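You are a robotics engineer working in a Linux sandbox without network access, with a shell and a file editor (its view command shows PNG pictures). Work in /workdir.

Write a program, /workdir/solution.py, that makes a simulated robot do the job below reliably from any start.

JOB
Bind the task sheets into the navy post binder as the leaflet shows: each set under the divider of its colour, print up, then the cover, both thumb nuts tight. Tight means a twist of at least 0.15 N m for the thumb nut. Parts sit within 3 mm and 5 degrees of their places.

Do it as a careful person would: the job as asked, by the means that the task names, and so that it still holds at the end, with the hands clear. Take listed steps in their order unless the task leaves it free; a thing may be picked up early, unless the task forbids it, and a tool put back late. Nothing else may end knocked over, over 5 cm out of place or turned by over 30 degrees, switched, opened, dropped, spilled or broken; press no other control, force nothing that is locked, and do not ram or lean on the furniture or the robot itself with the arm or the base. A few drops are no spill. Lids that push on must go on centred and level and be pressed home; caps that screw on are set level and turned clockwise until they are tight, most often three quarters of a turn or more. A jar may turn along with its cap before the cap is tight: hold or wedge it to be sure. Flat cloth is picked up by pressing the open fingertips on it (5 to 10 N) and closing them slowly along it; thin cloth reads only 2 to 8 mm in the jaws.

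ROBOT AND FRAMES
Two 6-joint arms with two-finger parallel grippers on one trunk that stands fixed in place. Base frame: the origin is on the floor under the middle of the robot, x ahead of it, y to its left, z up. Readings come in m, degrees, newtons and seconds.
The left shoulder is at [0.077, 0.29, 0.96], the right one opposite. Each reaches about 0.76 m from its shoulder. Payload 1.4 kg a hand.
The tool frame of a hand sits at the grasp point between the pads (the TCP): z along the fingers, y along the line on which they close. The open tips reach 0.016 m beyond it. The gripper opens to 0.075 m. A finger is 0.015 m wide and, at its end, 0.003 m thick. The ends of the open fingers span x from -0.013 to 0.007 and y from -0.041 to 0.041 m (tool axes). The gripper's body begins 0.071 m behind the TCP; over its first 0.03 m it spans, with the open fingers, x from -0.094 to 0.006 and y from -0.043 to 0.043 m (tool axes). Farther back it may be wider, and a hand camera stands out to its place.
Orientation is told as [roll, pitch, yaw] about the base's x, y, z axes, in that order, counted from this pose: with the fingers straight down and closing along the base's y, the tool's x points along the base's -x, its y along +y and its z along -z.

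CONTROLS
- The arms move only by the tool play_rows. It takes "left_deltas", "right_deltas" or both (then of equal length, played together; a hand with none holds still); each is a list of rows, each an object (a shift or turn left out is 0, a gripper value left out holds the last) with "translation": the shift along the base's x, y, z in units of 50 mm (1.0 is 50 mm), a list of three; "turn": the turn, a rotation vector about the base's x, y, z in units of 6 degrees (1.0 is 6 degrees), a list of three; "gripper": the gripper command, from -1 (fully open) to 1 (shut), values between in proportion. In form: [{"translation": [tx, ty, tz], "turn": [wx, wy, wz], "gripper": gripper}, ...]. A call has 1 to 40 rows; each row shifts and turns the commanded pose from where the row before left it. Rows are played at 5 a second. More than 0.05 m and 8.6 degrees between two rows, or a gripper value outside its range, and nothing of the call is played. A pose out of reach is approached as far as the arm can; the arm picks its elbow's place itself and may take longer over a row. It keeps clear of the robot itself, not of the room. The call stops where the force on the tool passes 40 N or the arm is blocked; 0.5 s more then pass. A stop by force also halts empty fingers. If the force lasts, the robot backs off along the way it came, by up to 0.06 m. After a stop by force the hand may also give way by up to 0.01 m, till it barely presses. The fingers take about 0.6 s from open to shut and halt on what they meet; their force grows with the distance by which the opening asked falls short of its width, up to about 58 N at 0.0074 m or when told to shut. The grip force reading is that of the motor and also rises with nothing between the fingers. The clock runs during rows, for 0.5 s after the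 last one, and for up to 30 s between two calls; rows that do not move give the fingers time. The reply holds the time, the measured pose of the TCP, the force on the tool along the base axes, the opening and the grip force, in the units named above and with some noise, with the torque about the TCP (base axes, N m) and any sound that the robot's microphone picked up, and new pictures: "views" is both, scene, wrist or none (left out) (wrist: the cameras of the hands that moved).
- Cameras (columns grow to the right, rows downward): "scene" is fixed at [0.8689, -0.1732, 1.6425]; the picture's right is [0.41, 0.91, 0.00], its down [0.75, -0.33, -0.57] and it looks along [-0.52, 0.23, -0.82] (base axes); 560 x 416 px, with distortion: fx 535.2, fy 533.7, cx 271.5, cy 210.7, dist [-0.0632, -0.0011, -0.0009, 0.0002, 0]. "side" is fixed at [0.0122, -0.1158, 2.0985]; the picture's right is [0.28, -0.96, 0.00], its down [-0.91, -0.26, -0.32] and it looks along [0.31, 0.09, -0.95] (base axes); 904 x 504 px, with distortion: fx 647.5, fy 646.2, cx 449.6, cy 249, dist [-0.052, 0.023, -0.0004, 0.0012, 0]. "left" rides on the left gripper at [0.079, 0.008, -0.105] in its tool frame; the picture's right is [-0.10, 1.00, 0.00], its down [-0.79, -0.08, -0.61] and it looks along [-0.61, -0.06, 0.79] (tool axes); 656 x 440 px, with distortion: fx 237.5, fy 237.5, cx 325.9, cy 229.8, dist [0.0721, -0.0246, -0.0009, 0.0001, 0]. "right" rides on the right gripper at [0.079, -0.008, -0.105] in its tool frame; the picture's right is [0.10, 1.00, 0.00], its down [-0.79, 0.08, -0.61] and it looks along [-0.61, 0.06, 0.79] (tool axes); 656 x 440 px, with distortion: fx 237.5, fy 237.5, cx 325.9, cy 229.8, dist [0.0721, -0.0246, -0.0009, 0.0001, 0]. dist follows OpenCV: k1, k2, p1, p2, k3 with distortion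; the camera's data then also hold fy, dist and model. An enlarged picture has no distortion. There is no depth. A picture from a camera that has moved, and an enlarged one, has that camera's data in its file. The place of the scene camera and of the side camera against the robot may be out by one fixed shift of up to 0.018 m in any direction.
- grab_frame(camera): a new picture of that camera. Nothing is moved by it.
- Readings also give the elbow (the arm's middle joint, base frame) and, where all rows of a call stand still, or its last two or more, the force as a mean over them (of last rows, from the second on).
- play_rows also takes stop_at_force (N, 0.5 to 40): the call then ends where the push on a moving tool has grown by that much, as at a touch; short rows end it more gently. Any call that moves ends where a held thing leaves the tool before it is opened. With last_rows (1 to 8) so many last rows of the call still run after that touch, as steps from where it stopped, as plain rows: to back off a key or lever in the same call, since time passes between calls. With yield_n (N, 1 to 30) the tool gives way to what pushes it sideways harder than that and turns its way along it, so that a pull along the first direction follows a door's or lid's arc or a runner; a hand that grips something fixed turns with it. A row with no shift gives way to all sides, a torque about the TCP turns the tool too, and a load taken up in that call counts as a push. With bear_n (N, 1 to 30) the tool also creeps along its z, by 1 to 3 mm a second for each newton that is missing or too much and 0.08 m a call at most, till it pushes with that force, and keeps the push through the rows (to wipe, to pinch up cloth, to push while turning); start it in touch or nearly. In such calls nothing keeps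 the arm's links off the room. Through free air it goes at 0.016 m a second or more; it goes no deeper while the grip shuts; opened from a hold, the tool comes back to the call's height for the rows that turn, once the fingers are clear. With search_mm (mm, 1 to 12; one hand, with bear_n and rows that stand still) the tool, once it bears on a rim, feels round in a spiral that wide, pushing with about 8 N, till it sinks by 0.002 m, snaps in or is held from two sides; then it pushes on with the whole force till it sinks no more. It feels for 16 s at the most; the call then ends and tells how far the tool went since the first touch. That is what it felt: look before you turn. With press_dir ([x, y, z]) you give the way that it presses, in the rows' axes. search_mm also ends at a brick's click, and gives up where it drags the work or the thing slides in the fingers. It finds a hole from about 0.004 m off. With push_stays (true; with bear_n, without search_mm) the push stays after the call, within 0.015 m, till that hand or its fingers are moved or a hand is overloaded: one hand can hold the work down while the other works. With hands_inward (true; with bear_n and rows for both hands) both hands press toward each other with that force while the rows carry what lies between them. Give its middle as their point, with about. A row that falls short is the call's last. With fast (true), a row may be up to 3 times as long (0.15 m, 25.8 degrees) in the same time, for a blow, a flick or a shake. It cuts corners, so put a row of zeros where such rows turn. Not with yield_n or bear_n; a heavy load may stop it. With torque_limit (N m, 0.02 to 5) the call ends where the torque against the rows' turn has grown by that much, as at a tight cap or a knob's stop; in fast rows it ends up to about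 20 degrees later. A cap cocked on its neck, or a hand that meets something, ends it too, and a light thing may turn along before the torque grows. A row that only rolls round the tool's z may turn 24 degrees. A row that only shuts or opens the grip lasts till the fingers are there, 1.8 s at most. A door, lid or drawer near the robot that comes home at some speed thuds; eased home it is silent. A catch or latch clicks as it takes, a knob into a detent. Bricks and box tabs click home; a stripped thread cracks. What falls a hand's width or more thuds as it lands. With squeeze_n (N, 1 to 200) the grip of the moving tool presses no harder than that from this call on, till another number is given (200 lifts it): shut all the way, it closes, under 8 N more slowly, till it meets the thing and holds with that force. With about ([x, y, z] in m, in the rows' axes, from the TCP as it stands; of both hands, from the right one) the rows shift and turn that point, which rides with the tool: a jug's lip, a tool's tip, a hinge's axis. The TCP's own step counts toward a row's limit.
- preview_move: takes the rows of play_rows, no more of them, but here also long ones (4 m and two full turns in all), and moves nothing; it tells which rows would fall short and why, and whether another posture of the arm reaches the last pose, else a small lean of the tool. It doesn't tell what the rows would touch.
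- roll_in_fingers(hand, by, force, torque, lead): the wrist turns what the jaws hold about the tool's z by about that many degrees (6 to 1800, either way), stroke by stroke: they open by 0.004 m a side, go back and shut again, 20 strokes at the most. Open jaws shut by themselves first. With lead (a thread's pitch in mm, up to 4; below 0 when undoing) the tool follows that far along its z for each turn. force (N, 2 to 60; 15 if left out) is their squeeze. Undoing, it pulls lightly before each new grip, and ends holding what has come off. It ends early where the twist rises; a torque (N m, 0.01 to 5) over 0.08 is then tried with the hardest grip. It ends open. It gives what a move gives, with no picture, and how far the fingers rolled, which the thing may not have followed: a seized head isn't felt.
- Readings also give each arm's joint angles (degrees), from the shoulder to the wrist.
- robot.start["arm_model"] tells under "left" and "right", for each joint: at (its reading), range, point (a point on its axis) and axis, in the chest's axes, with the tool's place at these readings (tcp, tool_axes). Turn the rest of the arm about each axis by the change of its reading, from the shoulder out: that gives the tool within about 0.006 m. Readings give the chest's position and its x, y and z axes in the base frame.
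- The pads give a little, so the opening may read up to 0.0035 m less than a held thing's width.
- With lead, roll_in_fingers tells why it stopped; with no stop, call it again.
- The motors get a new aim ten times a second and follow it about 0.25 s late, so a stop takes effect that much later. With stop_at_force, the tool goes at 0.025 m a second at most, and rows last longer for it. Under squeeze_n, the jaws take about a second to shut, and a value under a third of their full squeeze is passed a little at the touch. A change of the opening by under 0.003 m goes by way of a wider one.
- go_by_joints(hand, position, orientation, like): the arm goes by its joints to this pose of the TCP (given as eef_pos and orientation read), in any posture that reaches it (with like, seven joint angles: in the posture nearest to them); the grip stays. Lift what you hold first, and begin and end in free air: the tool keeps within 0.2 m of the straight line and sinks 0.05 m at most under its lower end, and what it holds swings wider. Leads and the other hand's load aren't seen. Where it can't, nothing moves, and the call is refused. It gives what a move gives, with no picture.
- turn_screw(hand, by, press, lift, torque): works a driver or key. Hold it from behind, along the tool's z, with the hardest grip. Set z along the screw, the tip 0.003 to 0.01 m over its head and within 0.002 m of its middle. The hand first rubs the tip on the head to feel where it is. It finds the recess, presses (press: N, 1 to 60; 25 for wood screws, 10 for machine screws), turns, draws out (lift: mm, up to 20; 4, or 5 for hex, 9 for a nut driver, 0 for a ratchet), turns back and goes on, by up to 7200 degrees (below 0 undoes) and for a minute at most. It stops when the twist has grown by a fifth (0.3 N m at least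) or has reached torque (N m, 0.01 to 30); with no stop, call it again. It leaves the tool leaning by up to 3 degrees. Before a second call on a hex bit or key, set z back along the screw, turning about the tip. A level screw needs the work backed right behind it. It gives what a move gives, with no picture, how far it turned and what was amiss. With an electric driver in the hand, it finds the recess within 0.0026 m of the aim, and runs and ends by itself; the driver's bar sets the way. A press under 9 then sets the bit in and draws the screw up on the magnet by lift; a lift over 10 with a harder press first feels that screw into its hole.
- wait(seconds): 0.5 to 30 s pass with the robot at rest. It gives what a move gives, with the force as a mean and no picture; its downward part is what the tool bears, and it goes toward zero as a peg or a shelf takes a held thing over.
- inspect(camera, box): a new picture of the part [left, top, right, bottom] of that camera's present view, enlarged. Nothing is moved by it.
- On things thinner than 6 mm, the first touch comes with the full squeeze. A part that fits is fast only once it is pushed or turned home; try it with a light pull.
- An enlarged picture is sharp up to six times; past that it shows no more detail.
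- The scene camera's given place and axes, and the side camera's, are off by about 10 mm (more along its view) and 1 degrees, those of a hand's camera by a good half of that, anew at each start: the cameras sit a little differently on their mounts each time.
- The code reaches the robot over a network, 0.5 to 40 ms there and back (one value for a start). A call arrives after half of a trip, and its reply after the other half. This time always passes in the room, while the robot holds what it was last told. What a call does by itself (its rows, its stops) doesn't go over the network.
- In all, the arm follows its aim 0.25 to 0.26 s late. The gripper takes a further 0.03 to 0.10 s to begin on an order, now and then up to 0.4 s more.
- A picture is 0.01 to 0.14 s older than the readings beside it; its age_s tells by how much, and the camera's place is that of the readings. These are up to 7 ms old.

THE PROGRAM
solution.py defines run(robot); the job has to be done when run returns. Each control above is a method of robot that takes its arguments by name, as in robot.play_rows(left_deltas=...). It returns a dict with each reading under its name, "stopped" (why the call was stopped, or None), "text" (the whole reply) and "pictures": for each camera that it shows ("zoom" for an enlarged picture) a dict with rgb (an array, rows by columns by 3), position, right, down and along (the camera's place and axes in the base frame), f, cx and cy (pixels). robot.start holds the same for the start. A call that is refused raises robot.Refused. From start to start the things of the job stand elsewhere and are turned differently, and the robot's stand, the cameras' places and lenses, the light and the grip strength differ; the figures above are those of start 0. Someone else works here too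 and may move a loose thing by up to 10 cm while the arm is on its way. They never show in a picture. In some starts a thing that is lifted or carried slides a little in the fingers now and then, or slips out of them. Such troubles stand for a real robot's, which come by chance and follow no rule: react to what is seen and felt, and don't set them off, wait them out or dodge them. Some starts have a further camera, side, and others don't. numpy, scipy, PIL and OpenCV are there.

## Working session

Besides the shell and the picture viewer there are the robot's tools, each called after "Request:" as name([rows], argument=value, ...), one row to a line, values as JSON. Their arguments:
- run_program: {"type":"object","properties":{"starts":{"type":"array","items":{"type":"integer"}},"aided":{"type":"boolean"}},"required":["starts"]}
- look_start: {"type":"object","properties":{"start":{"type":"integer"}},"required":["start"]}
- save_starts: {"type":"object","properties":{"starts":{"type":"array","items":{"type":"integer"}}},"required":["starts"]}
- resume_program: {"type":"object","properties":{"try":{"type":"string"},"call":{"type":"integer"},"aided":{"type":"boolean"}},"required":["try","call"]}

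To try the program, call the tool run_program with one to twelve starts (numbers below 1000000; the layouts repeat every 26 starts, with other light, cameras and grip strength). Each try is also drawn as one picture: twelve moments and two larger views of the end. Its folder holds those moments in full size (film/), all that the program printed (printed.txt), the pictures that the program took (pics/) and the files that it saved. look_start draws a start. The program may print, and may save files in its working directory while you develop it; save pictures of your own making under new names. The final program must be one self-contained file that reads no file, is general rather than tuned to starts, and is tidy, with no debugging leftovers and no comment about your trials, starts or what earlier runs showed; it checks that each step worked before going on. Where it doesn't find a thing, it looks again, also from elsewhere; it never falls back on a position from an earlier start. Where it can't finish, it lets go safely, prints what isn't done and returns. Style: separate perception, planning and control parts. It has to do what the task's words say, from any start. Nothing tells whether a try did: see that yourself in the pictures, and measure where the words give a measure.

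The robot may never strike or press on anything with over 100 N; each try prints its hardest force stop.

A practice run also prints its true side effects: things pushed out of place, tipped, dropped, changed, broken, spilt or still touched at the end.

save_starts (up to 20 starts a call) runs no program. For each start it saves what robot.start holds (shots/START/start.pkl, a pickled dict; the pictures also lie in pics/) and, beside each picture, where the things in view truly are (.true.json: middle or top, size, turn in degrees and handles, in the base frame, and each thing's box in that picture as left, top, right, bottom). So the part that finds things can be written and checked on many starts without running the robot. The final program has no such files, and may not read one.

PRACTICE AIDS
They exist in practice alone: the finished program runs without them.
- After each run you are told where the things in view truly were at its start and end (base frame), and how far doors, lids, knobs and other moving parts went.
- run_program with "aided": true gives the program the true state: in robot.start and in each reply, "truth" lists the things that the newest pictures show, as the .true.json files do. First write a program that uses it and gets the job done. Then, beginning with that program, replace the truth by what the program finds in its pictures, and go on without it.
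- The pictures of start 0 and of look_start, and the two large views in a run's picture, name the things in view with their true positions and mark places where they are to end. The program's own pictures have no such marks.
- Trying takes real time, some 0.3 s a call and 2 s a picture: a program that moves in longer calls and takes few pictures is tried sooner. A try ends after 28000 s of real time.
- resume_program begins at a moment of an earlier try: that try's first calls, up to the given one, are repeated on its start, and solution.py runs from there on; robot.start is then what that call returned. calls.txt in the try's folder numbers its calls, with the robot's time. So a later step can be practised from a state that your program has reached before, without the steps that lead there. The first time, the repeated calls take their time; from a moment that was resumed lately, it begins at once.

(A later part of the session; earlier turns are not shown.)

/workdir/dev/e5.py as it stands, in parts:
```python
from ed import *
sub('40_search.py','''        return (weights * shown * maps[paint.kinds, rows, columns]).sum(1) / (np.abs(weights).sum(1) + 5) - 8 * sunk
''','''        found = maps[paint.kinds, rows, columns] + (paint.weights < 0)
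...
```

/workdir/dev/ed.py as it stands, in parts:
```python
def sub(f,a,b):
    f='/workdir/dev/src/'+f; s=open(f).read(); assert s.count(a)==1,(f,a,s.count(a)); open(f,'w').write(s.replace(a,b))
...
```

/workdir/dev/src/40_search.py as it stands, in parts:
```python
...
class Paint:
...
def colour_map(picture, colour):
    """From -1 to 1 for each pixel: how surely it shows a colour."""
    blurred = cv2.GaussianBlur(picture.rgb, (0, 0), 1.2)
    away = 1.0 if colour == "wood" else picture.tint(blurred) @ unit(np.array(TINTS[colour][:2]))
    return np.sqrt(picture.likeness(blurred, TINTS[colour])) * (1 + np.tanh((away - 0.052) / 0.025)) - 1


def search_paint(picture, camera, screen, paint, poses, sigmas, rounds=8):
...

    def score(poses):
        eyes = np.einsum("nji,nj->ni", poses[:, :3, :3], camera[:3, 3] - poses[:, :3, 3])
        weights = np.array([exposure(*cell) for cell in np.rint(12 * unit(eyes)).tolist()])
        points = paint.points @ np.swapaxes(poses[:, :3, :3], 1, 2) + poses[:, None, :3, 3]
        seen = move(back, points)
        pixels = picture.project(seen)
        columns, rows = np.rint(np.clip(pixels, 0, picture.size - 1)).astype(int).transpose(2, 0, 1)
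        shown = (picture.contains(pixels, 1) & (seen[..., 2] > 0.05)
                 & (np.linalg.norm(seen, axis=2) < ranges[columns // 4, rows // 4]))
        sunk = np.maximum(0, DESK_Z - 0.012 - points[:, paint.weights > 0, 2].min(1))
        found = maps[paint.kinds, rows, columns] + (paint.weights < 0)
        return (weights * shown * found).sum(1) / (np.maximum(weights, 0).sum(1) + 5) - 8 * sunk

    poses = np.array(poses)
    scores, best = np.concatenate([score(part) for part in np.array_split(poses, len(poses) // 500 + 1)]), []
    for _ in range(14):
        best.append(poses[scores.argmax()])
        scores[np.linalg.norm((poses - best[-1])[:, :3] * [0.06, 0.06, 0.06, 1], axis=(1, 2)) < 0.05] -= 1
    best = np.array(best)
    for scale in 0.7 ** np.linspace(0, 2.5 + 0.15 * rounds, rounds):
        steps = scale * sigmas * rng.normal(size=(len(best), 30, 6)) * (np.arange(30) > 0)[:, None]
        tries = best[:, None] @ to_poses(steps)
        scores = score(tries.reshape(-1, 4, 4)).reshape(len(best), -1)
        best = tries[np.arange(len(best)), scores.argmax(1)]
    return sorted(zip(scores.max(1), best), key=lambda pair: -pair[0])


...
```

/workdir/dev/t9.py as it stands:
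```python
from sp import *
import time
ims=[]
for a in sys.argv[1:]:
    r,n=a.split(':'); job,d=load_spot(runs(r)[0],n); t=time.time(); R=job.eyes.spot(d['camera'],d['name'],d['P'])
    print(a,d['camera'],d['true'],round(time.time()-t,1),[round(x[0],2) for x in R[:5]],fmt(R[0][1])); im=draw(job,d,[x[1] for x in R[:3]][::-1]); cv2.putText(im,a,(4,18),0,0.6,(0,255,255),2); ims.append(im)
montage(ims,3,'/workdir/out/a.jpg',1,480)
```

```bash
cd /workdir/dev; cat src/30_vision.py; cat bench.py | head -60
```

```text
# =============================================================================================
# Perception
# =============================================================================================

# Tints as (log red/green, log blue/green) against the desk's wood, with their tolerance.
TINTS = {
    "wood": (0.0, 0.0, 0.11),
    "grey": (-0.08, 0.29, 0.13),
    "steel": (-0.06, 0.25, 0.13),
    "navy": (-0.31, 0.73, 0.22),
    "blue": (-0.58, 0.53, 0.22),
    "pale blue": (-0.20, 0.42, 0.17),
    "pink": (0.58, 0.43, 0.22),
    "pale pink": (0.14, 0.36, 0.16),
    "yellow": (0.22, -0.85, 0.35),
    "pale yellow": (-0.04, -0.13, 0.15),
}


class Picture:
    """A hand camera's picture. Points are given in the camera's frame."""

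    def __init__(self, data, wood=(0.0, 0.0)):
        self.focal = np.array([data["f"], data.get("fy", data["f"])])
        self.centre = np.array([data["cx"], data["cy"]])
        self.distortion = np.array(data.get("dist", np.zeros(5)), float)
        self.size = np.array(data["rgb"].shape[1::-1])
        self.rgb = data["rgb"].astype(np.float32)
        self.wood = np.array(wood, np.float32)

    def project(self, points):
        flat = points[..., :2] / np.maximum(points[..., 2:], 1e-3)
        if self.distortion.any():
            k1, k2, p1, p2, _ = self.distortion
            x, y = flat[..., 0], flat[..., 1]
            r2 = np.minimum(x * x + y * y, 3.2)
            scale = 1 + k1 * r2 + k2 * r2 * r2
            flat = np.stack([x * scale + 2 * p1 * x * y + p2 * (r2 + 2 * x * x),
                             y * scale + p1 * (r2 + 2 * y * y) + 2 * p2 * x * y], -1)
        return flat * self.focal + self.centre

    def rays(self, pixels):
        matrix = np.array([[self.focal[0], 0, self.centre[0]], [0, self.focal[1], self.centre[1]], [0, 0, 1]])
        flat = cv2.undistortPoints(pixels[:, None].astype(float), matrix, self.distortion)[:, 0]
        return unit(np.c_[flat, np.ones(len(flat))])

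    def contains(self, pixels, border=3):
        return ((pixels >= border) & (pixels <= self.size - 1 - border)).all(-1)

    def colours(self, pixels):
        flat = pixels.reshape(-1, 2).astype(np.float32)
        padded = np.pad(flat, ((0, -len(flat) % 1024), (0, 0))).reshape(-1, 1024, 2)
        values = cv2.remap(self.rgb, padded, None, cv2.INTER_LINEAR, borderMode=cv2.BORDER_REPLICATE)
        return values.reshape(-1, 3)[:len(flat)].reshape(pixels.shape[:-1] + (3,))

    def tint(self, colours):
        logs = np.log(colours + 6)
        return logs[..., ::2] - logs[..., 1:2] - self.wood

    def likeness(self, colours, tint):
        """From 0 to 1: how well colours match a tint (two numbers and a tolerance)."""
        tint = np.asarray(tint, np.float32)
        return np.exp(-0.5 * np.square(self.tint(colours) - tint[..., :2]).sum(-1) / tint[..., 2] ** 2)


class Edges:
    """Points on a thing's visible edges, with what is needed to find them in a picture."""

    def __init__(self):
        self.runs = []

    def add(self, points, tangents, outward, colour=None, weight=1.0):
        """One edge. With a colour, that colour is expected inside of it and not outside."""
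        count = len(points)
        tint = TINTS[colour] if colour else (0, 0, 1e3)
        self.runs.append([points] + [np.broadcast_to(v, (count, 3)) for v in (tangents, outward, tint)]
                         + [np.full(count, weight), np.full(count, len(self.runs))])
        return self

    def add_line(self, start, end, outward, colour=None, weight=1.0, spacing=2.5 * MM):
        count = int(np.linalg.norm(end - start) / spacing)
        if count >= 2:
            self.add(start + np.outer((np.arange(count) + 0.5) / count, end - start), unit(end - start),
                     outward, colour, weight)

    def add_box(self, box, eye, colour, pose=np.eye(4), creases=0.5):
        low, high = box
        local_eye = move(inverse(pose), eye)
        for axis in range(3):
            a, b = (axis + 1) % 3, (axis + 2) % 3
            for side_a, side_b in itertools.product((0, 1), repeat=2):
                start = low.copy()
                start[a], start[b] = box[side_a][a], box[side_b][b]
                end = start.copy()
                end[axis] = high[axis]
                normals = np.eye(3)[[a, b]] * np.array([[2 * side_a - 1], [2 * side_b - 1]])
                facing = normals @ (local_eye - start) > 0
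                outward = pose[:3, :3] @ normals.sum(0)
                if facing.sum() == 1:
                    self.add_line(move(pose, start), move(pose, end), outward, colour)
                elif facing.all() and creases:
                    self.add_line(move(pose, start), move(pose, end), outward, None, creases)
        return self

    def add_circle(self, centre, radius, colour=None, hole=False, weight=1.0, count=32, keep=None):
        angles = np.arange(count) * 2 * np.pi / count
        radial = np.c_[np.cos(angles), np.sin(angles), np.zeros(count)]
        radial = radial if keep is None else radial[keep(radial)]
        return self.add(centre + radius * radial, np.cross([0, 0, 1], radial), -radial if hole else radial,
                        colour, weight)

    def add_cylinder(self, axis, radius, foot, top, eye, weight=1.0, count=8):
        """The two flanks of an upright cylinder and the near half of its foot."""
        near = unit((eye - axis) * [1, 1, 0])
        angle = np.arccos(min(1.0, radius / np.linalg.norm((eye - axis)[:2])))
        for side in (-angle, angle):
            outward = move(turn(0, 0, side), near)
            heights = np.outer(foot + (top - foot) * (np.arange(count) + 0.5) / count, [0, 0, 1])
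            self.add(axis + radius * outward + heights, np.array([0.0, 0.0, 1.0]), outward, None, weight)
        return self.add_circle(axis + [0, 0, foot], radius, weight=weight, count=3 * count,
                               keep=lambda radial: radial @ near > np.cos(angle) + 0.2)

    def arrays(self):
        return [np.concatenate(column) for column in zip(*self.runs)]


@dataclass
class Screen:
    """What may hide things from a camera, in the camera's frame."""
    boxes: list      # (pose, (low, high))
    centres: np.ndarray = ()
    radii: np.ndarray = ()

    def free_range(self, rays, own_boxes=()):
        """How far the camera sees along each of some unit vectors."""
        ranges = np.full(len(rays), np.inf)
        for pose, (low, high) in list(self.boxes) + list(own_boxes):
            eye, way = inverse(pose)[:3, 3], rays @ pose[:3, :3]
            way = np.where(np.abs(way) < 1e-9, 1e-9, way)
            first, last = (low - eye) / way, (high - eye) / way
            enter, leave = np.minimum(first, last).max(1), np.maximum(first, last).min(1)
            ranges = np.where((enter < leave) & (leave > 0), np.minimum(ranges, enter), ranges)
        if len(self.radii):
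            along = rays @ self.centres.T
            inside = self.radii ** 2 - np.square(self.centres).sum(1) + along ** 2
            half = np.sqrt(np.maximum(inside, 0))
            ranges = np.minimum(ranges, np.where((inside > 0) & (along + half > 0), along - half, np.inf).min(1))
        return ranges

    def hides(self, points, own_boxes=()):
        return self.free_range(unit(points), own_boxes) < np.linalg.norm(points, axis=1)


class Probe:
    """The colours across each visible edge point of a thing at a guessed pose, in one picture."""

    def __init__(self, picture, shape, pose, screen, reach):
        edges, boxes = shape(inverse(pose)[:3, 3])
        points, tangents, outward, tints, weights, runs = edges.arrays()
        seen = move(pose, points)
        across = unit(np.cross(seen, tangents @ pose[:3, :3].T))
        across *= np.sign((across * (outward @ pose[:3, :3].T)).sum(1))[:, None]
        pixels = picture.project(seen)
        keep = (seen[:, 2] > 0.02) & picture.contains(pixels, 5)
        beside = seen + 0.4 * MM * across - 0.6 * MM * unit(seen)
        keep[keep] = ~screen.hides(beside[keep], [(pose @ at, box) for at, box in boxes])
        points, pixels, self.runs = points[keep], pixels[keep], runs[keep]
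        self.points, self.pixels, self.weights = points, pixels, weights[keep]
        self.count = len(points)
        if not self.count:
            return
        along = unit(picture.project(move(pose, points + 1e-4 * tangents[keep])) - pixels)
        normals = along[:, ::-1] * [1, -1]
        normals *= np.sign((normals * (picture.project((seen + 1e-4 * across)[keep]) - pixels)).sum(1))[:, None]
        self.normals = normals
        self.jacobian = np.stack([((picture.project(move(pose @ to_pose(step), points)) - pixels) * normals).sum(1)
                                  for step in 1e-5 * np.eye(6)], 1) / 1e-5
        self.reach = reach
        offsets = np.arange(-reach - 3, reach + 4)
        line = pixels[:, None] + offsets[:, None] * normals[:, None]
        colours = np.mean([picture.colours(line + s * along[:, None]) for s in (-1.2, 0, 1.2)], 0)
        slope = gaussian_filter1d(colours, 0.9, axis=1, order=1)
        self.slope = np.linalg.norm(slope, axis=2)[:, 3:-3]
        contrast = np.linalg.norm(slope / (gaussian_filter1d(colours, 2.0, axis=1) + 25), axis=2)[:, 3:-3]
        like = picture.likeness(gaussian_filter1d(colours, 0.7, axis=1), tints[keep][:, None])
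        fitting = np.where(tints[keep][:, 2:] > 1, 0.6,
                           0.2 + 0.4 * like[:, 1:-5] + 0.4 * np.clip(2 * (like[:, 1:-5] - like[:, 5:-1]), -0.4, 1))
        peak = self.slope >= np.maximum(np.roll(self.slope, 1, 1), np.roll(self.slope, -1, 1))
        peak &= picture.contains(line[:, 3:-3], 1)
        peak[:, [0, -1]] = False
        self.peaks = peak * fitting * contrast ** 2 / (contrast ** 2 + 0.06 ** 2)

    def nearest(self, expected, window):
        """For each point the best edge near the expected offset: its offset and its strength."""
        offsets = np.arange(-self.reach, self.reach + 1)
        best = (self.peaks * np.exp(-0.5 * ((offsets - expected[:, None]) / window) ** 2)).argmax(1)
        best, rows = np.clip(best, 1, 2 * self.reach - 1), np.arange(self.count)
        before, at, after = (self.slope[rows, best + i] for i in (-1, 0, 1))
        fraction = np.clip(0.5 * (after - before) / np.maximum(2 * at - before - after, 1e-6), -0.5, 0.5)
        return offsets[best] + fraction, self.peaks[rows, best]


@dataclass
class Fit:
    pose: np.ndarray
    information: np.ndarray
    share: float = 0.0      # of the edge points in view that lie on an edge in the picture
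    count: int = 0
    strength: float = 0.0   # the same share, with faint edges counting less


def search_edges(probes, covariance, rng):
    """The pose step that puts the most edge points on edges: an annealed random search."""
    root = np.linalg.cholesky(covariance + 1e-14 * np.eye(6))
    chosen = [rng.permutation(probe.count)[:500 // len(probes)] for probe in probes]
    slopes = np.vstack([probe.jacobian[rows] for probe, rows in zip(probes, chosen)]) @ root
    peaks = np.vstack([probe.peaks[rows] * probe.weights[rows, None] for probe, rows in zip(probes, chosen)])
    reach, rows = probes[0].reach, np.arange(len(peaks))
    typical = np.sqrt(np.square(slopes).sum(1).mean())
    swarm, blur = rng.normal(size=(2500, 6)), max(1.0, typical / 2.5)
    for _ in range(9):
        offsets = np.arange(-reach, reach + 1)
        bell = np.exp(-0.5 * ((offsets[:, None] - offsets) / blur) ** 2)
        field = np.pad((peaks[:, :, None] * bell).max(1), ((0, 0), (1, 1)))
        at = np.clip(np.rint(swarm @ slopes.T).astype(int) + reach + 1, 0, 2 * reach + 2)
        score = field[rows, at].mean(1) - 0.0015 * np.square(swarm).sum(1)
        elite = swarm[np.argsort(-score)[:60]]
        pairs = rng.integers(0, len(elite), (3, 900))
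        swarm = np.vstack([elite, elite[pairs[0] // 2] + 0.55 * (elite[pairs[1]] - elite[pairs[2]])])
        blur = max(0.9, blur * 0.75)
    return root @ elite[0]


def fit_shape(pictures, shape, guess, covariance, screen):
    """The pose of a shape in a camera's frame, from pictures taken at one place."""
    rng = np.random.default_rng(0)
    pose, prior = guess, np.linalg.inv(covariance + 1e-14 * np.eye(6))

    def probe_all(reach):
        return [p for p in (Probe(picture, shape, pose, screen, reach) for picture in pictures) if p.count >= 6]

    for scale in (1.0, 0.15):
        probes = probe_all(4)
        if not probes:
            return Fit(guess, np.zeros((6, 6)))
        widest = max(np.sqrt(np.percentile(((p.jacobian @ covariance) * p.jacobian).sum(1), 85)) for p in probes)
        if scale * widest > 0.7:
            probes = probe_all(int(np.clip(2.5 * scale * widest + 3, 5, 60)))
            pose = pose @ to_pose(search_edges(probes, covariance * scale ** 2, rng))
    for window in (2.0, 1.2):
        probes = probe_all(6)
        if not probes:
            return Fit(guess, np.zeros((6, 6)))
        jacobian, step = np.vstack([p.jacobian for p in probes]), np.zeros(6)
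        weights = np.concatenate([p.weights * np.minimum(1, 14 / np.bincount(p.runs)[p.runs]) for p in probes])
        for _ in range(5):
            found, strength = map(np.concatenate, zip(*(p.nearest(p.jacobian @ step, window) for p in probes)))
            miss = found - jacobian @ step
            trust = weights * np.minimum(1, strength / 0.3) / (1 + (miss / (0.5 * window)) ** 2) ** 2 / 0.45 ** 2
            information = jacobian.T @ (jacobian * trust[:, None])
            step = np.linalg.solve(information + prior,
                                   jacobian.T @ (trust * found) - prior @ to_step(inverse(guess) @ pose))
        pose = pose @ to_pose(step)
    hit = (np.abs(found - jacobian @ step) < 1.2) & (strength > 0.06)
    weights = np.concatenate([p.weights for p in probes])
    return Fit(pose, information, np.average(hit, weights=weights), len(hit),
               np.average(hit * np.minimum(1, strength / 0.35), weights=weights))


# Corners of a finger's outline, in the tool's frame with the gripper shut.
FINGER = np.array([[4.6, 0, 16], [-8.5, 0, 16], [6.2, 1.9, 14.5], [6.9, 6.3, -13.3], [7.4, 23.7, -56.2],
                   [-45.1, 1.1, -31]]) * MM


def finger_shape(opening):
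    def shape(_):
        edges = Edges()
        for side in (-1, 1):
            points = (FINGER + [0, opening / 2, 0]) * [1, side, 1]
            for a, b, outward, spacing in ((2, 3, (0, side, 0), 2), (3, 4, (0, side, 0), 2), (0, 2, (1, 0, 1), 0.8),
                                           (0, 1, (0, 0, 1), 1.5), (1, 5, (-1, 0, 0), 3)):
                edges.add_line(points[a], points[b], np.array(outward, float), spacing=spacing * MM)
        return edges, []
    return shape


def binder_shape(count, plate=True, posts=True):
    """The binder with so many sheets in it: the plate's outline and the tips of the posts."""
    def shape(eye):
        edges = Edges().add_box(PLATE, eye, "navy", creases=0) if plate else Edges()
        for post in POSTS if posts else ():
            edges.add_cylinder(post, POST_RADIUS, THREAD_FOOT, POST_TOP - 2 * MM, eye, weight=2)
            edges.add_circle(post + [0, 0, POST_TOP], TIP_RADIUS, count=12)
        boxes = [(bound_pose(i), box) for i in range(count) for box in SHEETS[i].boxes]
        return edges, boxes
    return shape


def sheet_shape(sheet, creases=0.5, holes=1.0):
    """A sheet, with the weights of its edges' near rims and of its holes."""
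    def shape(eye):
        edges = hole_shape(sheet, weight=holes)(eye)[0]
        for box in sheet.boxes:
            edges.add_box(box, eye, sheet.colour, creases=creases)
        return edges, [(np.eye(4), box) for box in sheet.boxes]
    return shape


def hole_shape(sheet, holes=POSTS, weight=1.0):
    def shape(eye):
        edges = Edges()
        for hole in holes:
            edges.add_circle(hole + [0, 0, np.sign(eye[2]) * sheet.thickness / 2], HOLE_RADIUS, hole=True, weight=weight)
        return edges, []
    return shape


def bound_shape(index):
    """The top sheet in the binder. Its near edges are left out, as they merge with those of the sheets below."""
    sheet, binder = SHEETS[index], inverse(bound_pose(index))
    top = sheet.thickness / 2

    def shape(eye):
        edges = Edges()
        for box in sheet.boxes:
            rim = corners(box)[[1, 5, 7, 3]]
            for start, end in zip(rim, np.roll(rim, -1, 0)):
                outward = np.cross(unit(end - start), [0, 0, 1])
                if (eye - start) @ outward < 0:
                    edges.add_line(start, end, outward + [0, 0, 1], sheet.colour)
        for post in POSTS:
            edges.add_circle(post + [0, 0, top], HOLE_RADIUS, sheet.colour, hole=True, weight=2)
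        if sheet is SHEETS[-1]:
            edges.add_box(PLATE, eye, "navy", binder, creases=0)
        return edges, [(np.eye(4), box) for box in sheet.boxes] + [(binder, POST_BOX + post) for post in POSTS]
    return shape


def nut_shape(eye):
    top, waist = NUT_HEIGHT / 2, NUT_HEIGHT / 2 - NUT_WHEEL
    near, far = (top, waist) if eye[2] > 0 else (waist, top)
    edges = Edges().add_circle(np.array([0, 0, near]), NUT_FACE, "steel", weight=2, count=48)
    edges.add_circle(np.array([0, 0, np.sign(eye[2]) * top]), NUT_BORE, hole=True, weight=2, count=24)
    if eye[2] <= 0:
        edges.add_circle(np.array([0, 0, -top]), NUT_HUB, count=24)
    return edges.add_cylinder(np.zeros(3), NUT_FACE, far, near, eye, weight=0.6), []


def sorter_shape(sheets):
    def shape(eye):
        edges = Edges().add_box(SORTER_BASE, eye, "grey", creases=0)
        boxes = [(sheet.in_sorter, box) for sheet in sheets for box in sheet.boxes]
        for sheet in sheets:
            for box in sheet.boxes:
                edges.add_box(box, eye, sheet.colour, sheet.in_sorter)
        return edges, boxes + [(np.eye(4), SORTER_WALLS), (np.eye(4), SORTER_BASE)]
    return shape


from dbg import *
import os, re
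import functools
@functools.cache
def pic_files(run):
    calls=[int(l.split()[0]) for l in open(f'{run}/calls.txt') if 'grab_frame' in l or 'inspect' in l]
    files=sorted((f for f in glob.glob(f'{run}/pics/*.png') if not os.path.basename(f).startswith('000_')),key=lambda f:int(os.path.basename(f).split('_')[0]))
    return dict(zip(calls,files))
def pic_data(run,n):
    f=pic_files(run)[n]; d=json.load(open(f[:-4]+'.json')); d['rgb']=cv2.imread(f)[...,::-1].copy(); return f.split('_')[-1][:-4],d
class Replay:
    """Hands out the recorded pictures, from call n on."""
    def __init__(s,run,n=1,start=None): s.run=run; s.n=n; s.start=start or pickle.load(open(f'{run}/snap/start.pkl','rb'))
    def _next(s,**a): k,d=pic_data(s.run,s.n); s.n+=1; return {'pictures':{k:d}}
    grab_frame=inspect=_next
    class Refused(Exception): pass
def set_state(job,sc,b):
    job.belief.__dict__.update({k:v for k,v in b.items() if k!='arms'}); job.scene.__dict__.update({k:v for k,v in sc.items() if k!='belief'}); job.scene.filed=[s for s in SHEETS if s.name in sc['filed']]; job.scene.fallen=[s for s in SHEETS if s.name in sc.get('fallen',())]
def job_at(run,call):
    sc,b,wood,hands,_,_,more=pickle.load(open(f'{run}/snap/{call}.pkl','rb')); job=Job(Replay(run,call+1)); set_state(job,sc,b); job.eyes.wood=wood; return job
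def snaps(run,name): return [int(l.split()[0]) for l in open(f'{run}/log.txt') if l.strip().endswith('snap '+name)]
def runs(p): return sorted(glob.glob(f'/workdir/runs/{p}*'))
```

```bash
cd /workdir/dev; cat src/20_est.py; sed -n 1,133p src/10_kin.py
```

```text
# =============================================================================================
# Estimation
# =============================================================================================

ON_DESK = spread((0.0, 0.0, 0.2 * MM), (0.1 * DEG, 0.1 * DEG, 0.0))
IN_SLOT = spread((0.5 * MM, 1 * MM, 1 * MM), (0.1 * DEG, 0.7 * DEG, 0.1 * DEG))
MOUNT_ERROR = spread((3.7 * MM, 3.7 * MM, 7 * MM), 0.4 * DEG)
STAND_ERROR = spread(12 * MM, 0.8 * DEG)
JOINT_OFFSET = np.array([1.3, 1.0, 1.2, 2.2, 2.2, 2.2]) * DEG
JOINT_PLAY = np.array([0.2, 0.2, 0.25, 0.4, 0.4, 0.4]) * DEG


def lying(shift_sigma, yaw_sigma):
    """Standard deviations of the pose of a thing that lies on the desk."""
    return ON_DESK + spread((shift_sigma, shift_sigma, 0), (0, 0, yaw_sigma))


class Belief:
    """Where the hands, their cameras and the things truly are: one Kalman filter.

    Each arm has fixed joint offsets and a play that changes as it moves. Cameras and things are
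    frames that hang on a hand, on another thing or on the base, each with six unknowns.
    """

    def __init__(self, start):
        self.arms = {hand: Arm(start, hand) for hand in HANDS}
        self.joints, self.sag, self.opening, self.blocks, self.frames = {}, {}, {}, {}, {}
        self.state, self.covariance = np.zeros(0), np.zeros((0, 0))
        for hand in HANDS:
            self._reset(f"{hand} offset", JOINT_OFFSET)
            self._reset(f"{hand} play", JOINT_PLAY)
        for camera, seen in start["pictures"].items():
            pose = frame(Rotation.from_matrix(np.c_[seen["right"], seen["down"], seen["along"]]).as_matrix(),
                         seen["position"])
            if camera in HANDS:
                self.place(f"{camera} camera", inverse(read_pose(start, camera)) @ pose, MOUNT_ERROR, camera)
            else:
                self.place(f"{camera} camera", pose, STAND_ERROR)
        self.take_readings(start)

    def _reset(self, name, sigmas):
        if name not in self.blocks:
            self.blocks[name] = slice(len(self.state), len(self.state) + 6)
            self.state, self.covariance = np.pad(self.state, (0, 6)), np.pad(self.covariance, (0, 6))
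        block = self.blocks[name]
        self.state[block] = self.covariance[block, :] = self.covariance[:, block] = 0
        self.loosen(name, sigmas)

    def loosen(self, name, sigmas):
        block = self.blocks[name]
        self.covariance[block, block] += np.diag(np.square(sigmas))

    def place(self, name, pose, sigmas, parent=None):
        """Start a frame afresh, at a pose relative to its parent."""
        self._reset(name, sigmas)
        self.frames[name] = parent, pose

    def hang(self, name, parent, sigmas):
        """Make a frame ride on another parent from now on, where it stands."""
        self.place(name, self.pose(name, parent), sigmas, parent)

    def take_readings(self, reply):
        for hand, arm in self.arms.items():
            self.opening[hand] = reply[f"{hand}_opening"]
            joints = arm.solve(read_pose(reply, hand), read_joints(reply, hand))
            joints = read_joints(reply, hand) if joints is None else joints
            travel = np.abs(joints - self.joints.get(hand, joints + np.pi)).max()
            if travel < 0.08 * DEG:
                continue
            self.joints[hand], self.sag[hand] = joints, arm.sag(joints)
            kept = np.exp(-0.02 - travel / (25 * DEG))
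            block = self.blocks[f"{hand} play"]
            self.state[block] *= kept
            self.covariance[block, :] *= kept
            self.covariance[:, block] *= kept
            self.loosen(f"{hand} play", JOINT_PLAY * np.sqrt(1 - kept ** 2))

    def true_joints(self, hand, state=None):
        state = self.state if state is None else state
        return (self.joints[hand] + self.sag[hand]
                + state[self.blocks[f"{hand} offset"]] + state[self.blocks[f"{hand} play"]])

    def motor_joints(self, hand, true_joints):
        """What the motors have to read for the joints to truly stand so."""
        error = self.state[self.blocks[f"{hand} offset"]] + self.state[self.blocks[f"{hand} play"]]
        return true_joints - error - self.arms[hand].sag(true_joints - error)

    def pose(self, name, within=None, state=None):
        """The pose of a hand's tool, a camera or a thing, in the base frame or within another."""
        state = self.state if state is None else state
        if name in self.arms:
            pose = self.arms[name].forward(self.true_joints(name, state))
        else:
            parent, pose = self.frames[name]
            pose = pose @ to_pose(state[self.blocks[name]])
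            if parent:
                pose = self.pose(parent, None, state) @ pose
        return inverse(self.pose(within, None, state)) @ pose if within else pose

    def _lineage(self, name):
        if name in self.arms:
            return {f"{name} offset", f"{name} play"}
        return {name} | self._lineage(self.frames[name][0]) if name else set()

    def _jacobian(self, name, within, state):
        back = inverse(self.pose(name, within, state))
        jacobian = np.zeros((6, len(state)))
        for block in self._lineage(name) ^ self._lineage(within):
            for i in range(self.blocks[block].start, self.blocks[block].stop):
                nudged = state.copy()
                nudged[i] += 1e-5
                change = back @ self.pose(name, within, nudged)
                jacobian[:, i] = np.r_[change[:3, 3], change[2, 1], change[0, 2], change[1, 0]] / 1e-5
        return jacobian

    def doubt(self, name, within=None):
        """Covariance of pose(name, within), in the axes of the named frame."""
        jacobian = self._jacobian(name, within, self.state)
        return jacobian @ self.covariance @ jacobian.T

    def observe(self, name, within, pose, information):
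        """Take in a measured relative pose, with its information matrix."""
        floor = np.diag(spread(0.1 * MM, 0.04 * DEG) ** 2)
        information = information @ np.linalg.inv(np.eye(6) + floor @ information)
        values, vectors = np.linalg.eigh((information + information.T) / 2)
        root = np.sqrt(np.maximum(values, 0))[:, None] * vectors.T
        state = self.state
        for _ in range(3):
            jacobian = root @ self._jacobian(name, within, state)
            miss = root @ to_step(inverse(self.pose(name, within, state)) @ pose) + jacobian @ (state - self.state)
            gain = self.covariance @ jacobian.T @ np.linalg.inv(jacobian @ self.covariance @ jacobian.T + np.eye(6))
            state = self.state + gain @ miss
        self.state = state
        self.covariance -= gain @ jacobian @ self.covariance
        self.covariance = (self.covariance + self.covariance.T) / 2


class Scene:
    """The belief, the state of the job and the solids that follow from both."""

    def __init__(self, start):
        self.belief = Belief(start)
        self.filed = list(SHEETS)            # sheets in the sorter
        self.fallen = []                     # sheets that have been seen lying elsewhere
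        self.bound = 0                       # sheets in the binder
        self.nuts = []                       # names of the nuts found
        self.screwed = {}                    # for the index of a post, the nut that is on it
        self.held = dict.fromkeys(HANDS)     # name of what each hand carries
        self.front, self.back = 0.2, 0.5     # x of the desk's near edge and of the things at its rear
        self.clutter = 1.5                   # y up to which small things stand at the rear

    def pose(self, name, within=None):
        return self.belief.pose(name, within)

    def knows(self, name):
        return name in self.belief.frames

    def loose_nuts(self):
        return [name for name in self.nuts if name not in self.screwed.values()]

    def support(self, point):
        """The height of the level surface under a point."""
        for name in ("binder", "sorter"):
            if self.knows(name):
                low, high = self.boxes(name)[0]
                local = move(inverse(self.pose(name)), point)
                if ((low < local) & (local < high))[:2].all():
                    return DESK_Z + high[2]
        return DESK_Z

    def boxes(self, name):
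        """The boxes that make up a thing, in its own frame."""
        if name == "sorter":
            return [SORTER_BASE, SORTER_WALLS]
        if name == "binder":
            return [(PLATE[0], np.r_[PLATE[1][:2], stack_top(self.bound)])] + [POST_BOX + post for post in POSTS]
        if name in self.nuts:
            return [NUT_BOX]
        return SHEET_NAMED[name].boxes

    def solids(self, without=()):
        """Poses and boxes of the furniture and of the things that no hand carries."""
        room = [("desk", np.eye(4), [[0.1, -1, 0], [1.5, 1.5, DESK_Z]]), ("room", np.eye(4), TRUNK),
                ("room", shift(self.back, 0, DESK_Z) @ turn(0, LEAFLET_LEAN, 0), [[0, -1, 0], [0.1, 1.5, 0.2]]),
                ("room", np.eye(4), [[self.back + 0.05, -1, 0], [1.5, 1.5, LEAFLET_TOP]]),
                ("room", np.eye(4), [[self.back, -1, 0], [1.5, self.clutter, CLUTTER_TOP]])]
        if not self.knows("sorter"):
            room.append(("room", np.eye(4), [[0.25, -0.4, 0], [1.5, 0.3, 0.93]]))
        names = ["sorter", "binder"] + [sheet.name for sheet in self.filed + self.fallen] + self.nuts
        names = [name for name in names if self.knows(name) and name not in (*without, *self.held.values())]
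        return ([(pose, np.array(box, float)) for name, pose, box in room if name not in without]
                + [(self.pose(name), box) for name in names for box in self.boxes(name)])

    def load(self, hand):
        """Balls that cover what a hand carries, in its tool's frame."""
        name = self.held[hand]
        if name is None:
            return None
        if name in self.nuts:
            return np.array([np.r_[self.pose(name, hand)[:3, 3], NUT_RADIUS]])
        return sheet_balls(self.boxes(name)[0], self.pose(name, hand))

    def balls(self, hand, camera=True, load=True):
        belief = self.belief
        return arm_balls(belief.arms[hand], belief.true_joints(hand), belief.opening[hand],
                         self.load(hand) if load else None, camera)


# =============================================================================================
# Kinematics
# =============================================================================================

FINGERS_DOWN = frame(np.diag([-1.0, 1.0, -1.0]))
MOVING_JOINTS = [0, 1, 3, 4, 5, 6]
FULL_OPENING = 0.075
TIP_Z = 0.016           # the fingertips, along the tool's z
ROLL_AXIS_X = -0.044    # the last joint's axis, along the tool's x
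WRIST_Z = -0.185        # where the last two axes meet, along the tool's z
LINK_MASSES = np.array([1.4, 1.0, 0.45, 0.4, 0.7])
JOINT_GIVE = np.array([0.0, 0.055, 0.055, 0.6, 0.9, 0.0]) * DEG   # per N m


def read_pose(reply, hand):
    axes = Rotation.from_euler("xyz", reply[f"{hand}_orientation"], degrees=True).as_matrix()
    return frame(axes, reply[f"{hand}_eef_pos"]) @ FINGERS_DOWN


def read_joints(reply, hand):
    return np.array(reply[f"{hand}_joint angles"])[MOVING_JOINTS] * DEG


class Arm:
    """The chain of one arm, as robot.start describes it."""

    def __init__(self, start, hand):
        model = start["arm_model"][hand]
        chest = frame(Rotation.from_matrix(np.array(start["chest axes"]).T).as_matrix(), start["chest position"])
        self.zero = np.array(model["at"])[MOVING_JOINTS] * DEG
        self.limits = np.array(model["range"])[MOVING_JOINTS] * DEG
        self.points = move(chest, np.array(model["point"])[MOVING_JOINTS])
        self.axes = unit(np.array(model["axis"])[MOVING_JOINTS]) @ chest[:3, :3].T
        self.tool = chest @ frame(Rotation.from_matrix(np.array(model["tool_axes"]).T).as_matrix(), model["tcp"])
        self.cross = np.array([np.cross(np.eye(3), axis) for axis in self.axes])

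    def chain(self, joints):
        """Tool poses, joint points and joint axes for one set of joint angles or many."""
        angle = (np.asarray(joints) - self.zero)[..., None, None]
        steps = np.zeros(angle.shape[:-2] + (4, 4))
        turns = np.eye(3) + np.sin(angle) * self.cross + (1 - np.cos(angle)) * (self.cross @ self.cross)
        steps[..., :3, :3] = turns
        steps[..., :3, 3] = self.points - (turns @ self.points[..., None])[..., 0]
        steps[..., 3, 3] = 1
        for i in range(1, 6):
            steps[..., i, :, :] = steps[..., i - 1, :, :] @ steps[..., i, :, :]
        points = (steps[..., :3, :3] @ self.points[..., None])[..., 0] + steps[..., :3, 3]
        axes = (steps[..., :3, :3] @ self.axes[..., None])[..., 0]
        return steps[..., 5, :, :] @ self.tool, points, axes

    def forward(self, joints):
        return self.chain(joints)[0]

    def sag(self, joints):
        """How far the arm's weight bends the joints beyond what the motors read."""
        tool, points, axes = self.chain(joints)
        centres = np.array([(points[1] + points[2]) / 2, (points[2] + points[3]) / 2, points[4], points[5],
                            move(tool, [ROLL_AXIS_X, 0, -0.11])])
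        lever = centres[None] - points[:, None]
        torque = 9.81 * LINK_MASSES * (lever[..., 0] * axes[:, 1:2] - lever[..., 1] * axes[:, 0:1])
        return JOINT_GIVE * np.triu(torque, -1).sum(1)

    def slack(self, joints, margin):
        """The least distance of a joint from its limits, less a margin."""
        return (np.minimum(joints - self.limits[:, 0], self.limits[:, 1] - joints) - margin).min(-1)

    def solve(self, pose, near=None):
        """Joint angles for a tool pose, elbow up, or None if it is too far. Limits are not checked."""
        joints = self._first_guess(pose) if near is None else np.array(near, float)
        for _ in range(25):
            tool, points, axes = self.chain(joints)
            twist = cv2.Rodrigues(pose[:3, :3] @ tool[:3, :3].T)[0].ravel()
            error = np.r_[pose[:3, 3] - tool[:3, 3], 0.2 * twist]
            if np.linalg.norm(error) < 2e-5:
                return joints
            jacobian = np.vstack([np.cross(axes, tool[:3, 3] - points).T, 0.2 * axes.T])
            step = np.linalg.solve(jacobian.T @ jacobian + 1e-5 * np.eye(6), jacobian.T @ error)
            joints = joints + step * min(1.0, 0.4 / np.abs(step).max())
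        return None

    def _first_guess(self, pose):
        """Face the wrist point, then set the three wrist joints one after the other."""
        def angle(a, b, axis):
            return np.arctan2(np.cross(a, b) @ axis, a @ b - (a @ axis) * (b @ axis))

        wrist = [ROLL_AXIS_X, 0, WRIST_Z]
        joints = np.r_[self.zero[0], np.array([50, 90, 0, 90, 0]) * DEG]
        joints[0] += angle(move(self.tool, wrist) - self.points[0], move(pose, wrist) - self.points[0], self.axes[0])
        for joint, column in ((3, 2), (4, 2), (5, 0)):
            tool, _, axes = self.chain(joints)
            joints[joint] += angle(tool[:3, column], pose[:3, column], axes[joint])
        return joints


def hand_balls(opening):
    """Balls (x, y, z, radius) that cover the gripper, in the tool's frame; the camera is apart."""
    balls = [(ROLL_AXIS_X, 0, z, 0.031) for z in (-0.115, -0.14, -0.165, -0.19)]
    balls += [(x, y, -0.086, 0.015) for x in (-0.082, -0.057, -0.032, -0.007) for y in (-0.031, 0, 0.031)]
    for side in (-1, 1):
        for z, thickness, width in ((0.013, 0.004, 0.010), (0.005, 0.006, 0.016), (-0.005, 0.010, 0.022),
                                    (-0.017, 0.015, 0.028), (-0.032, 0.021, 0.038), (-0.048, 0.028, 0.055),
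                                    (-0.062, 0.032, 0.085)):
            radius = thickness / 2
            for x in np.linspace(0.005 - radius, min(0.005 - radius, 0.005 - width + radius), 3):
                balls.append((x, side * (opening / 2 + radius), z, radius))
    return np.array(balls)


CAMERA_BALLS = np.array([(0.086, 0, -0.114, 0.022), (0.05, 0, -0.125, 0.012), (0.015, 0, -0.135, 0.012)])


def sheet_balls(box, pose):
    points = grid(np.linspace(box[0][0], box[1][0], 8), np.linspace(box[0][1], box[1][1], 10), [0.0])
    return np.c_[move(pose, points), np.full(len(points), 3 * MM)]


def arm_balls(arm, joints, opening, load=None, camera=True):
    """Centres and radii of balls that cover an arm, and a load given in its tool's frame."""
    tool, points, axes = arm.chain(joints)
    local = np.vstack([hand_balls(opening)] + [CAMERA_BALLS] * camera + ([] if load is None else [load]))
    centres = local[:, :3] @ np.swapaxes(tool[..., :3, :3], -1, -2) + tool[..., None, :3, 3]
    shoulder, elbow, wrist, motor = (points[..., i, :] for i in (1, 2, 3, 4))
    along = unit(wrist - elbow)
    bend = elbow + 0.06 * np.cross(along, axes[..., 2, :])
    links = [(shoulder + (elbow - shoulder) * s, 0.04) for s in (0.25, 0.45, 0.65, 0.85)]
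    links += [(elbow, 0.05), (bend, 0.045), (wrist, 0.042), ((wrist + motor) / 2, 0.035)]
    links += [(bend + (wrist - bend) * s, 0.034) for s in (0.2, 0.36, 0.52, 0.68, 0.84)]
    joint = tool[..., :3, :3] @ np.array([ROLL_AXIS_X, 0, WRIST_Z]) + tool[..., :3, 3]
    links += [(joint + unit(motor - joint) * 0.055, 0.042)]
    return (np.concatenate([np.stack([c for c, _ in links], -2), centres], -2),
            np.r_[[r for _, r in links], local[:, 3]])
```

```bash
cd /workdir/dev; export OMP_NUM_THREADS=1 OPENBLAS_NUM_THREADS=1; cat ed.py; cat > e6.py <<'E'
from ed import *
f='40_search.py'
sub(f,'"""From -1 to 1 for each pixel: how surely it shows a colour."""','"""From 0 to 1 for each pixel: how surely it shows a colour."""')
sub(f,'(1 + np.tanh((away - 0.052) / 0.025)) - 1','(1 + np.tanh((away - 0.052) / 0.025)) / 2')
sub(f,'    def score(poses):','    def score(poses, strictness):')
sub(f,'''        found = maps[paint.kinds, rows, columns] + (paint.weights < 0)
''','''        found = maps[paint.kinds, rows, columns]
        found = np.where(paint.weights < 0, 2 * found, found - strictness * (1 - found))
''')
sub(f,'''    scores, best = np.concatenate([score(part) for part in np.array_split(poses, len(poses) // 500 + 1)]), []''','''    scores, best = np.concatenate([score(part, 0.0) for part in np.array_split(poses, len(poses) // 500 + 1)]), []''')
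sub(f,'''    for scale in 0.7 ** np.linspace(0, 2.5 + 0.15 * rounds, rounds):
        steps = scale * sigmas * rng.normal(size=(len(best), 30, 6)) * (np.arange(30) > 0)[:, None]
''','''    for progress in np.linspace(0, 1, rounds):
        scale = 0.7 ** (progress * (2.5 + 0.15 * rounds))
        steps = scale * sigmas * rng.normal(size=(len(best), 30, 6)) * (np.arange(30) > 0)[:, None]
''')
sub(f,'score(tries.reshape(-1, 4, 4))','score(tries.reshape(-1, 4, 4), progress)')
E
python3 e6.py; python3 build.py; python3 t9.py 026_start100:53 026_start100:54 026_start100:60 026_start117:51 026_start117:52 026_start117:65 026_start109:56 026_start109:57 026_start109:59
```

```text
def sub(f,a,b):
    f='/workdir/dev/src/'+f; s=open(f).read(); assert s.count(a)==1,(f,a,s.count(a)); open(f,'w').write(s.replace(a,b))
def cut(f,a,b,new):
    """replace from the start of a up to (not including) b"""
    f='/workdir/dev/src/'+f; s=open(f).read(); assert s.count(a)==1,(f,a,s.count(a)); i=s.index(a); j=s.index(b,i+len(a)) if b else len(s); open(f,'w').write(s[:i]+new+s[j:])
026_start100:53 scene [[0.52, -0.095, 0.83], 89.0, 93] 1.4 [np.float64(0.02), np.float64(0.0), np.float64(-0.03), np.float64(-0.13), np.float64(-0.22)] [ 509.79 -111.48  823.1    65.76  -41.16   85.27]
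026_start100:54 side [[0.52, -0.095, 0.83], 89.0, 93] 1.4 [np.float64(0.05), np.float64(0.0), np.float64(0.0), np.float64(0.0), np.float64(-0.17)] [ 480.7  -276.42  833.82   51.5    -2.24    1.23]
026_start100:60 right [[0.52, -0.095, 0.83], 89.0, 93] 1.4 [np.float64(0.19), np.float64(0.15), np.float64(0.13), np.float64(0.07), np.float64(0.05)] [540.51 -92.25 828.17  69.24 -66.08  67.08]
026_start117:51 scene [[0.47, 0.196, 0.765], -77.0, 6] 1.0 [np.float64(0.27), np.float64(0.25), np.float64(0.23), np.float64(0.21), np.float64(0.18)] [477.   184.18 775.8   10.89   1.91 102.62]
026_start117:52 side [[0.47, 0.196, 0.765], -77.0, 6] 1.2 [np.float64(0.21), np.float64(0.18), np.float64(0.13), np.float64(0.1), np.float64(0.06)] [444.46 229.81 761.05  -2.46   5.56  98.54]
026_start117:65 left [[0.47, 0.196, 0.765], -77.0, 6] 1.1 [np.float64(0.4), np.float64(0.36), np.float64(0.29), np.float64(0.23), np.float64(0.15)] [475.04 198.45 763.57  -3.77  11.53 100.04]
026_start109:56 scene [[0.478, -0.055, 0.778], 173.0, 14] 1.1 [np.float64(0.29), np.float64(0.29), np.float64(0.28), np.float64(0.23), np.float64(0.21)] [512.12 -62.39 798.38 -23.77   6.39  -3.37]
026_start109:57 side [[0.478, -0.055, 0.778], 173.0, 14] 1.2 [np.float64(0.57), np.float64(0.55), np.float64(0.55), np.float64(0.53), np.float64(0.48)] [485.62 -34.49 774.95 -16.03  18.36 173.45]
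026_start109:59 left [[0.478, -0.055, 0.778], 173.0, 14] 1.1 [np.float64(0.36), np.float64(0.33), np.float64(0.29), np.float64(0.28), np.float64(0.24)] [490.81 -59.92 759.42  -0.88  12.33 174.14]
```

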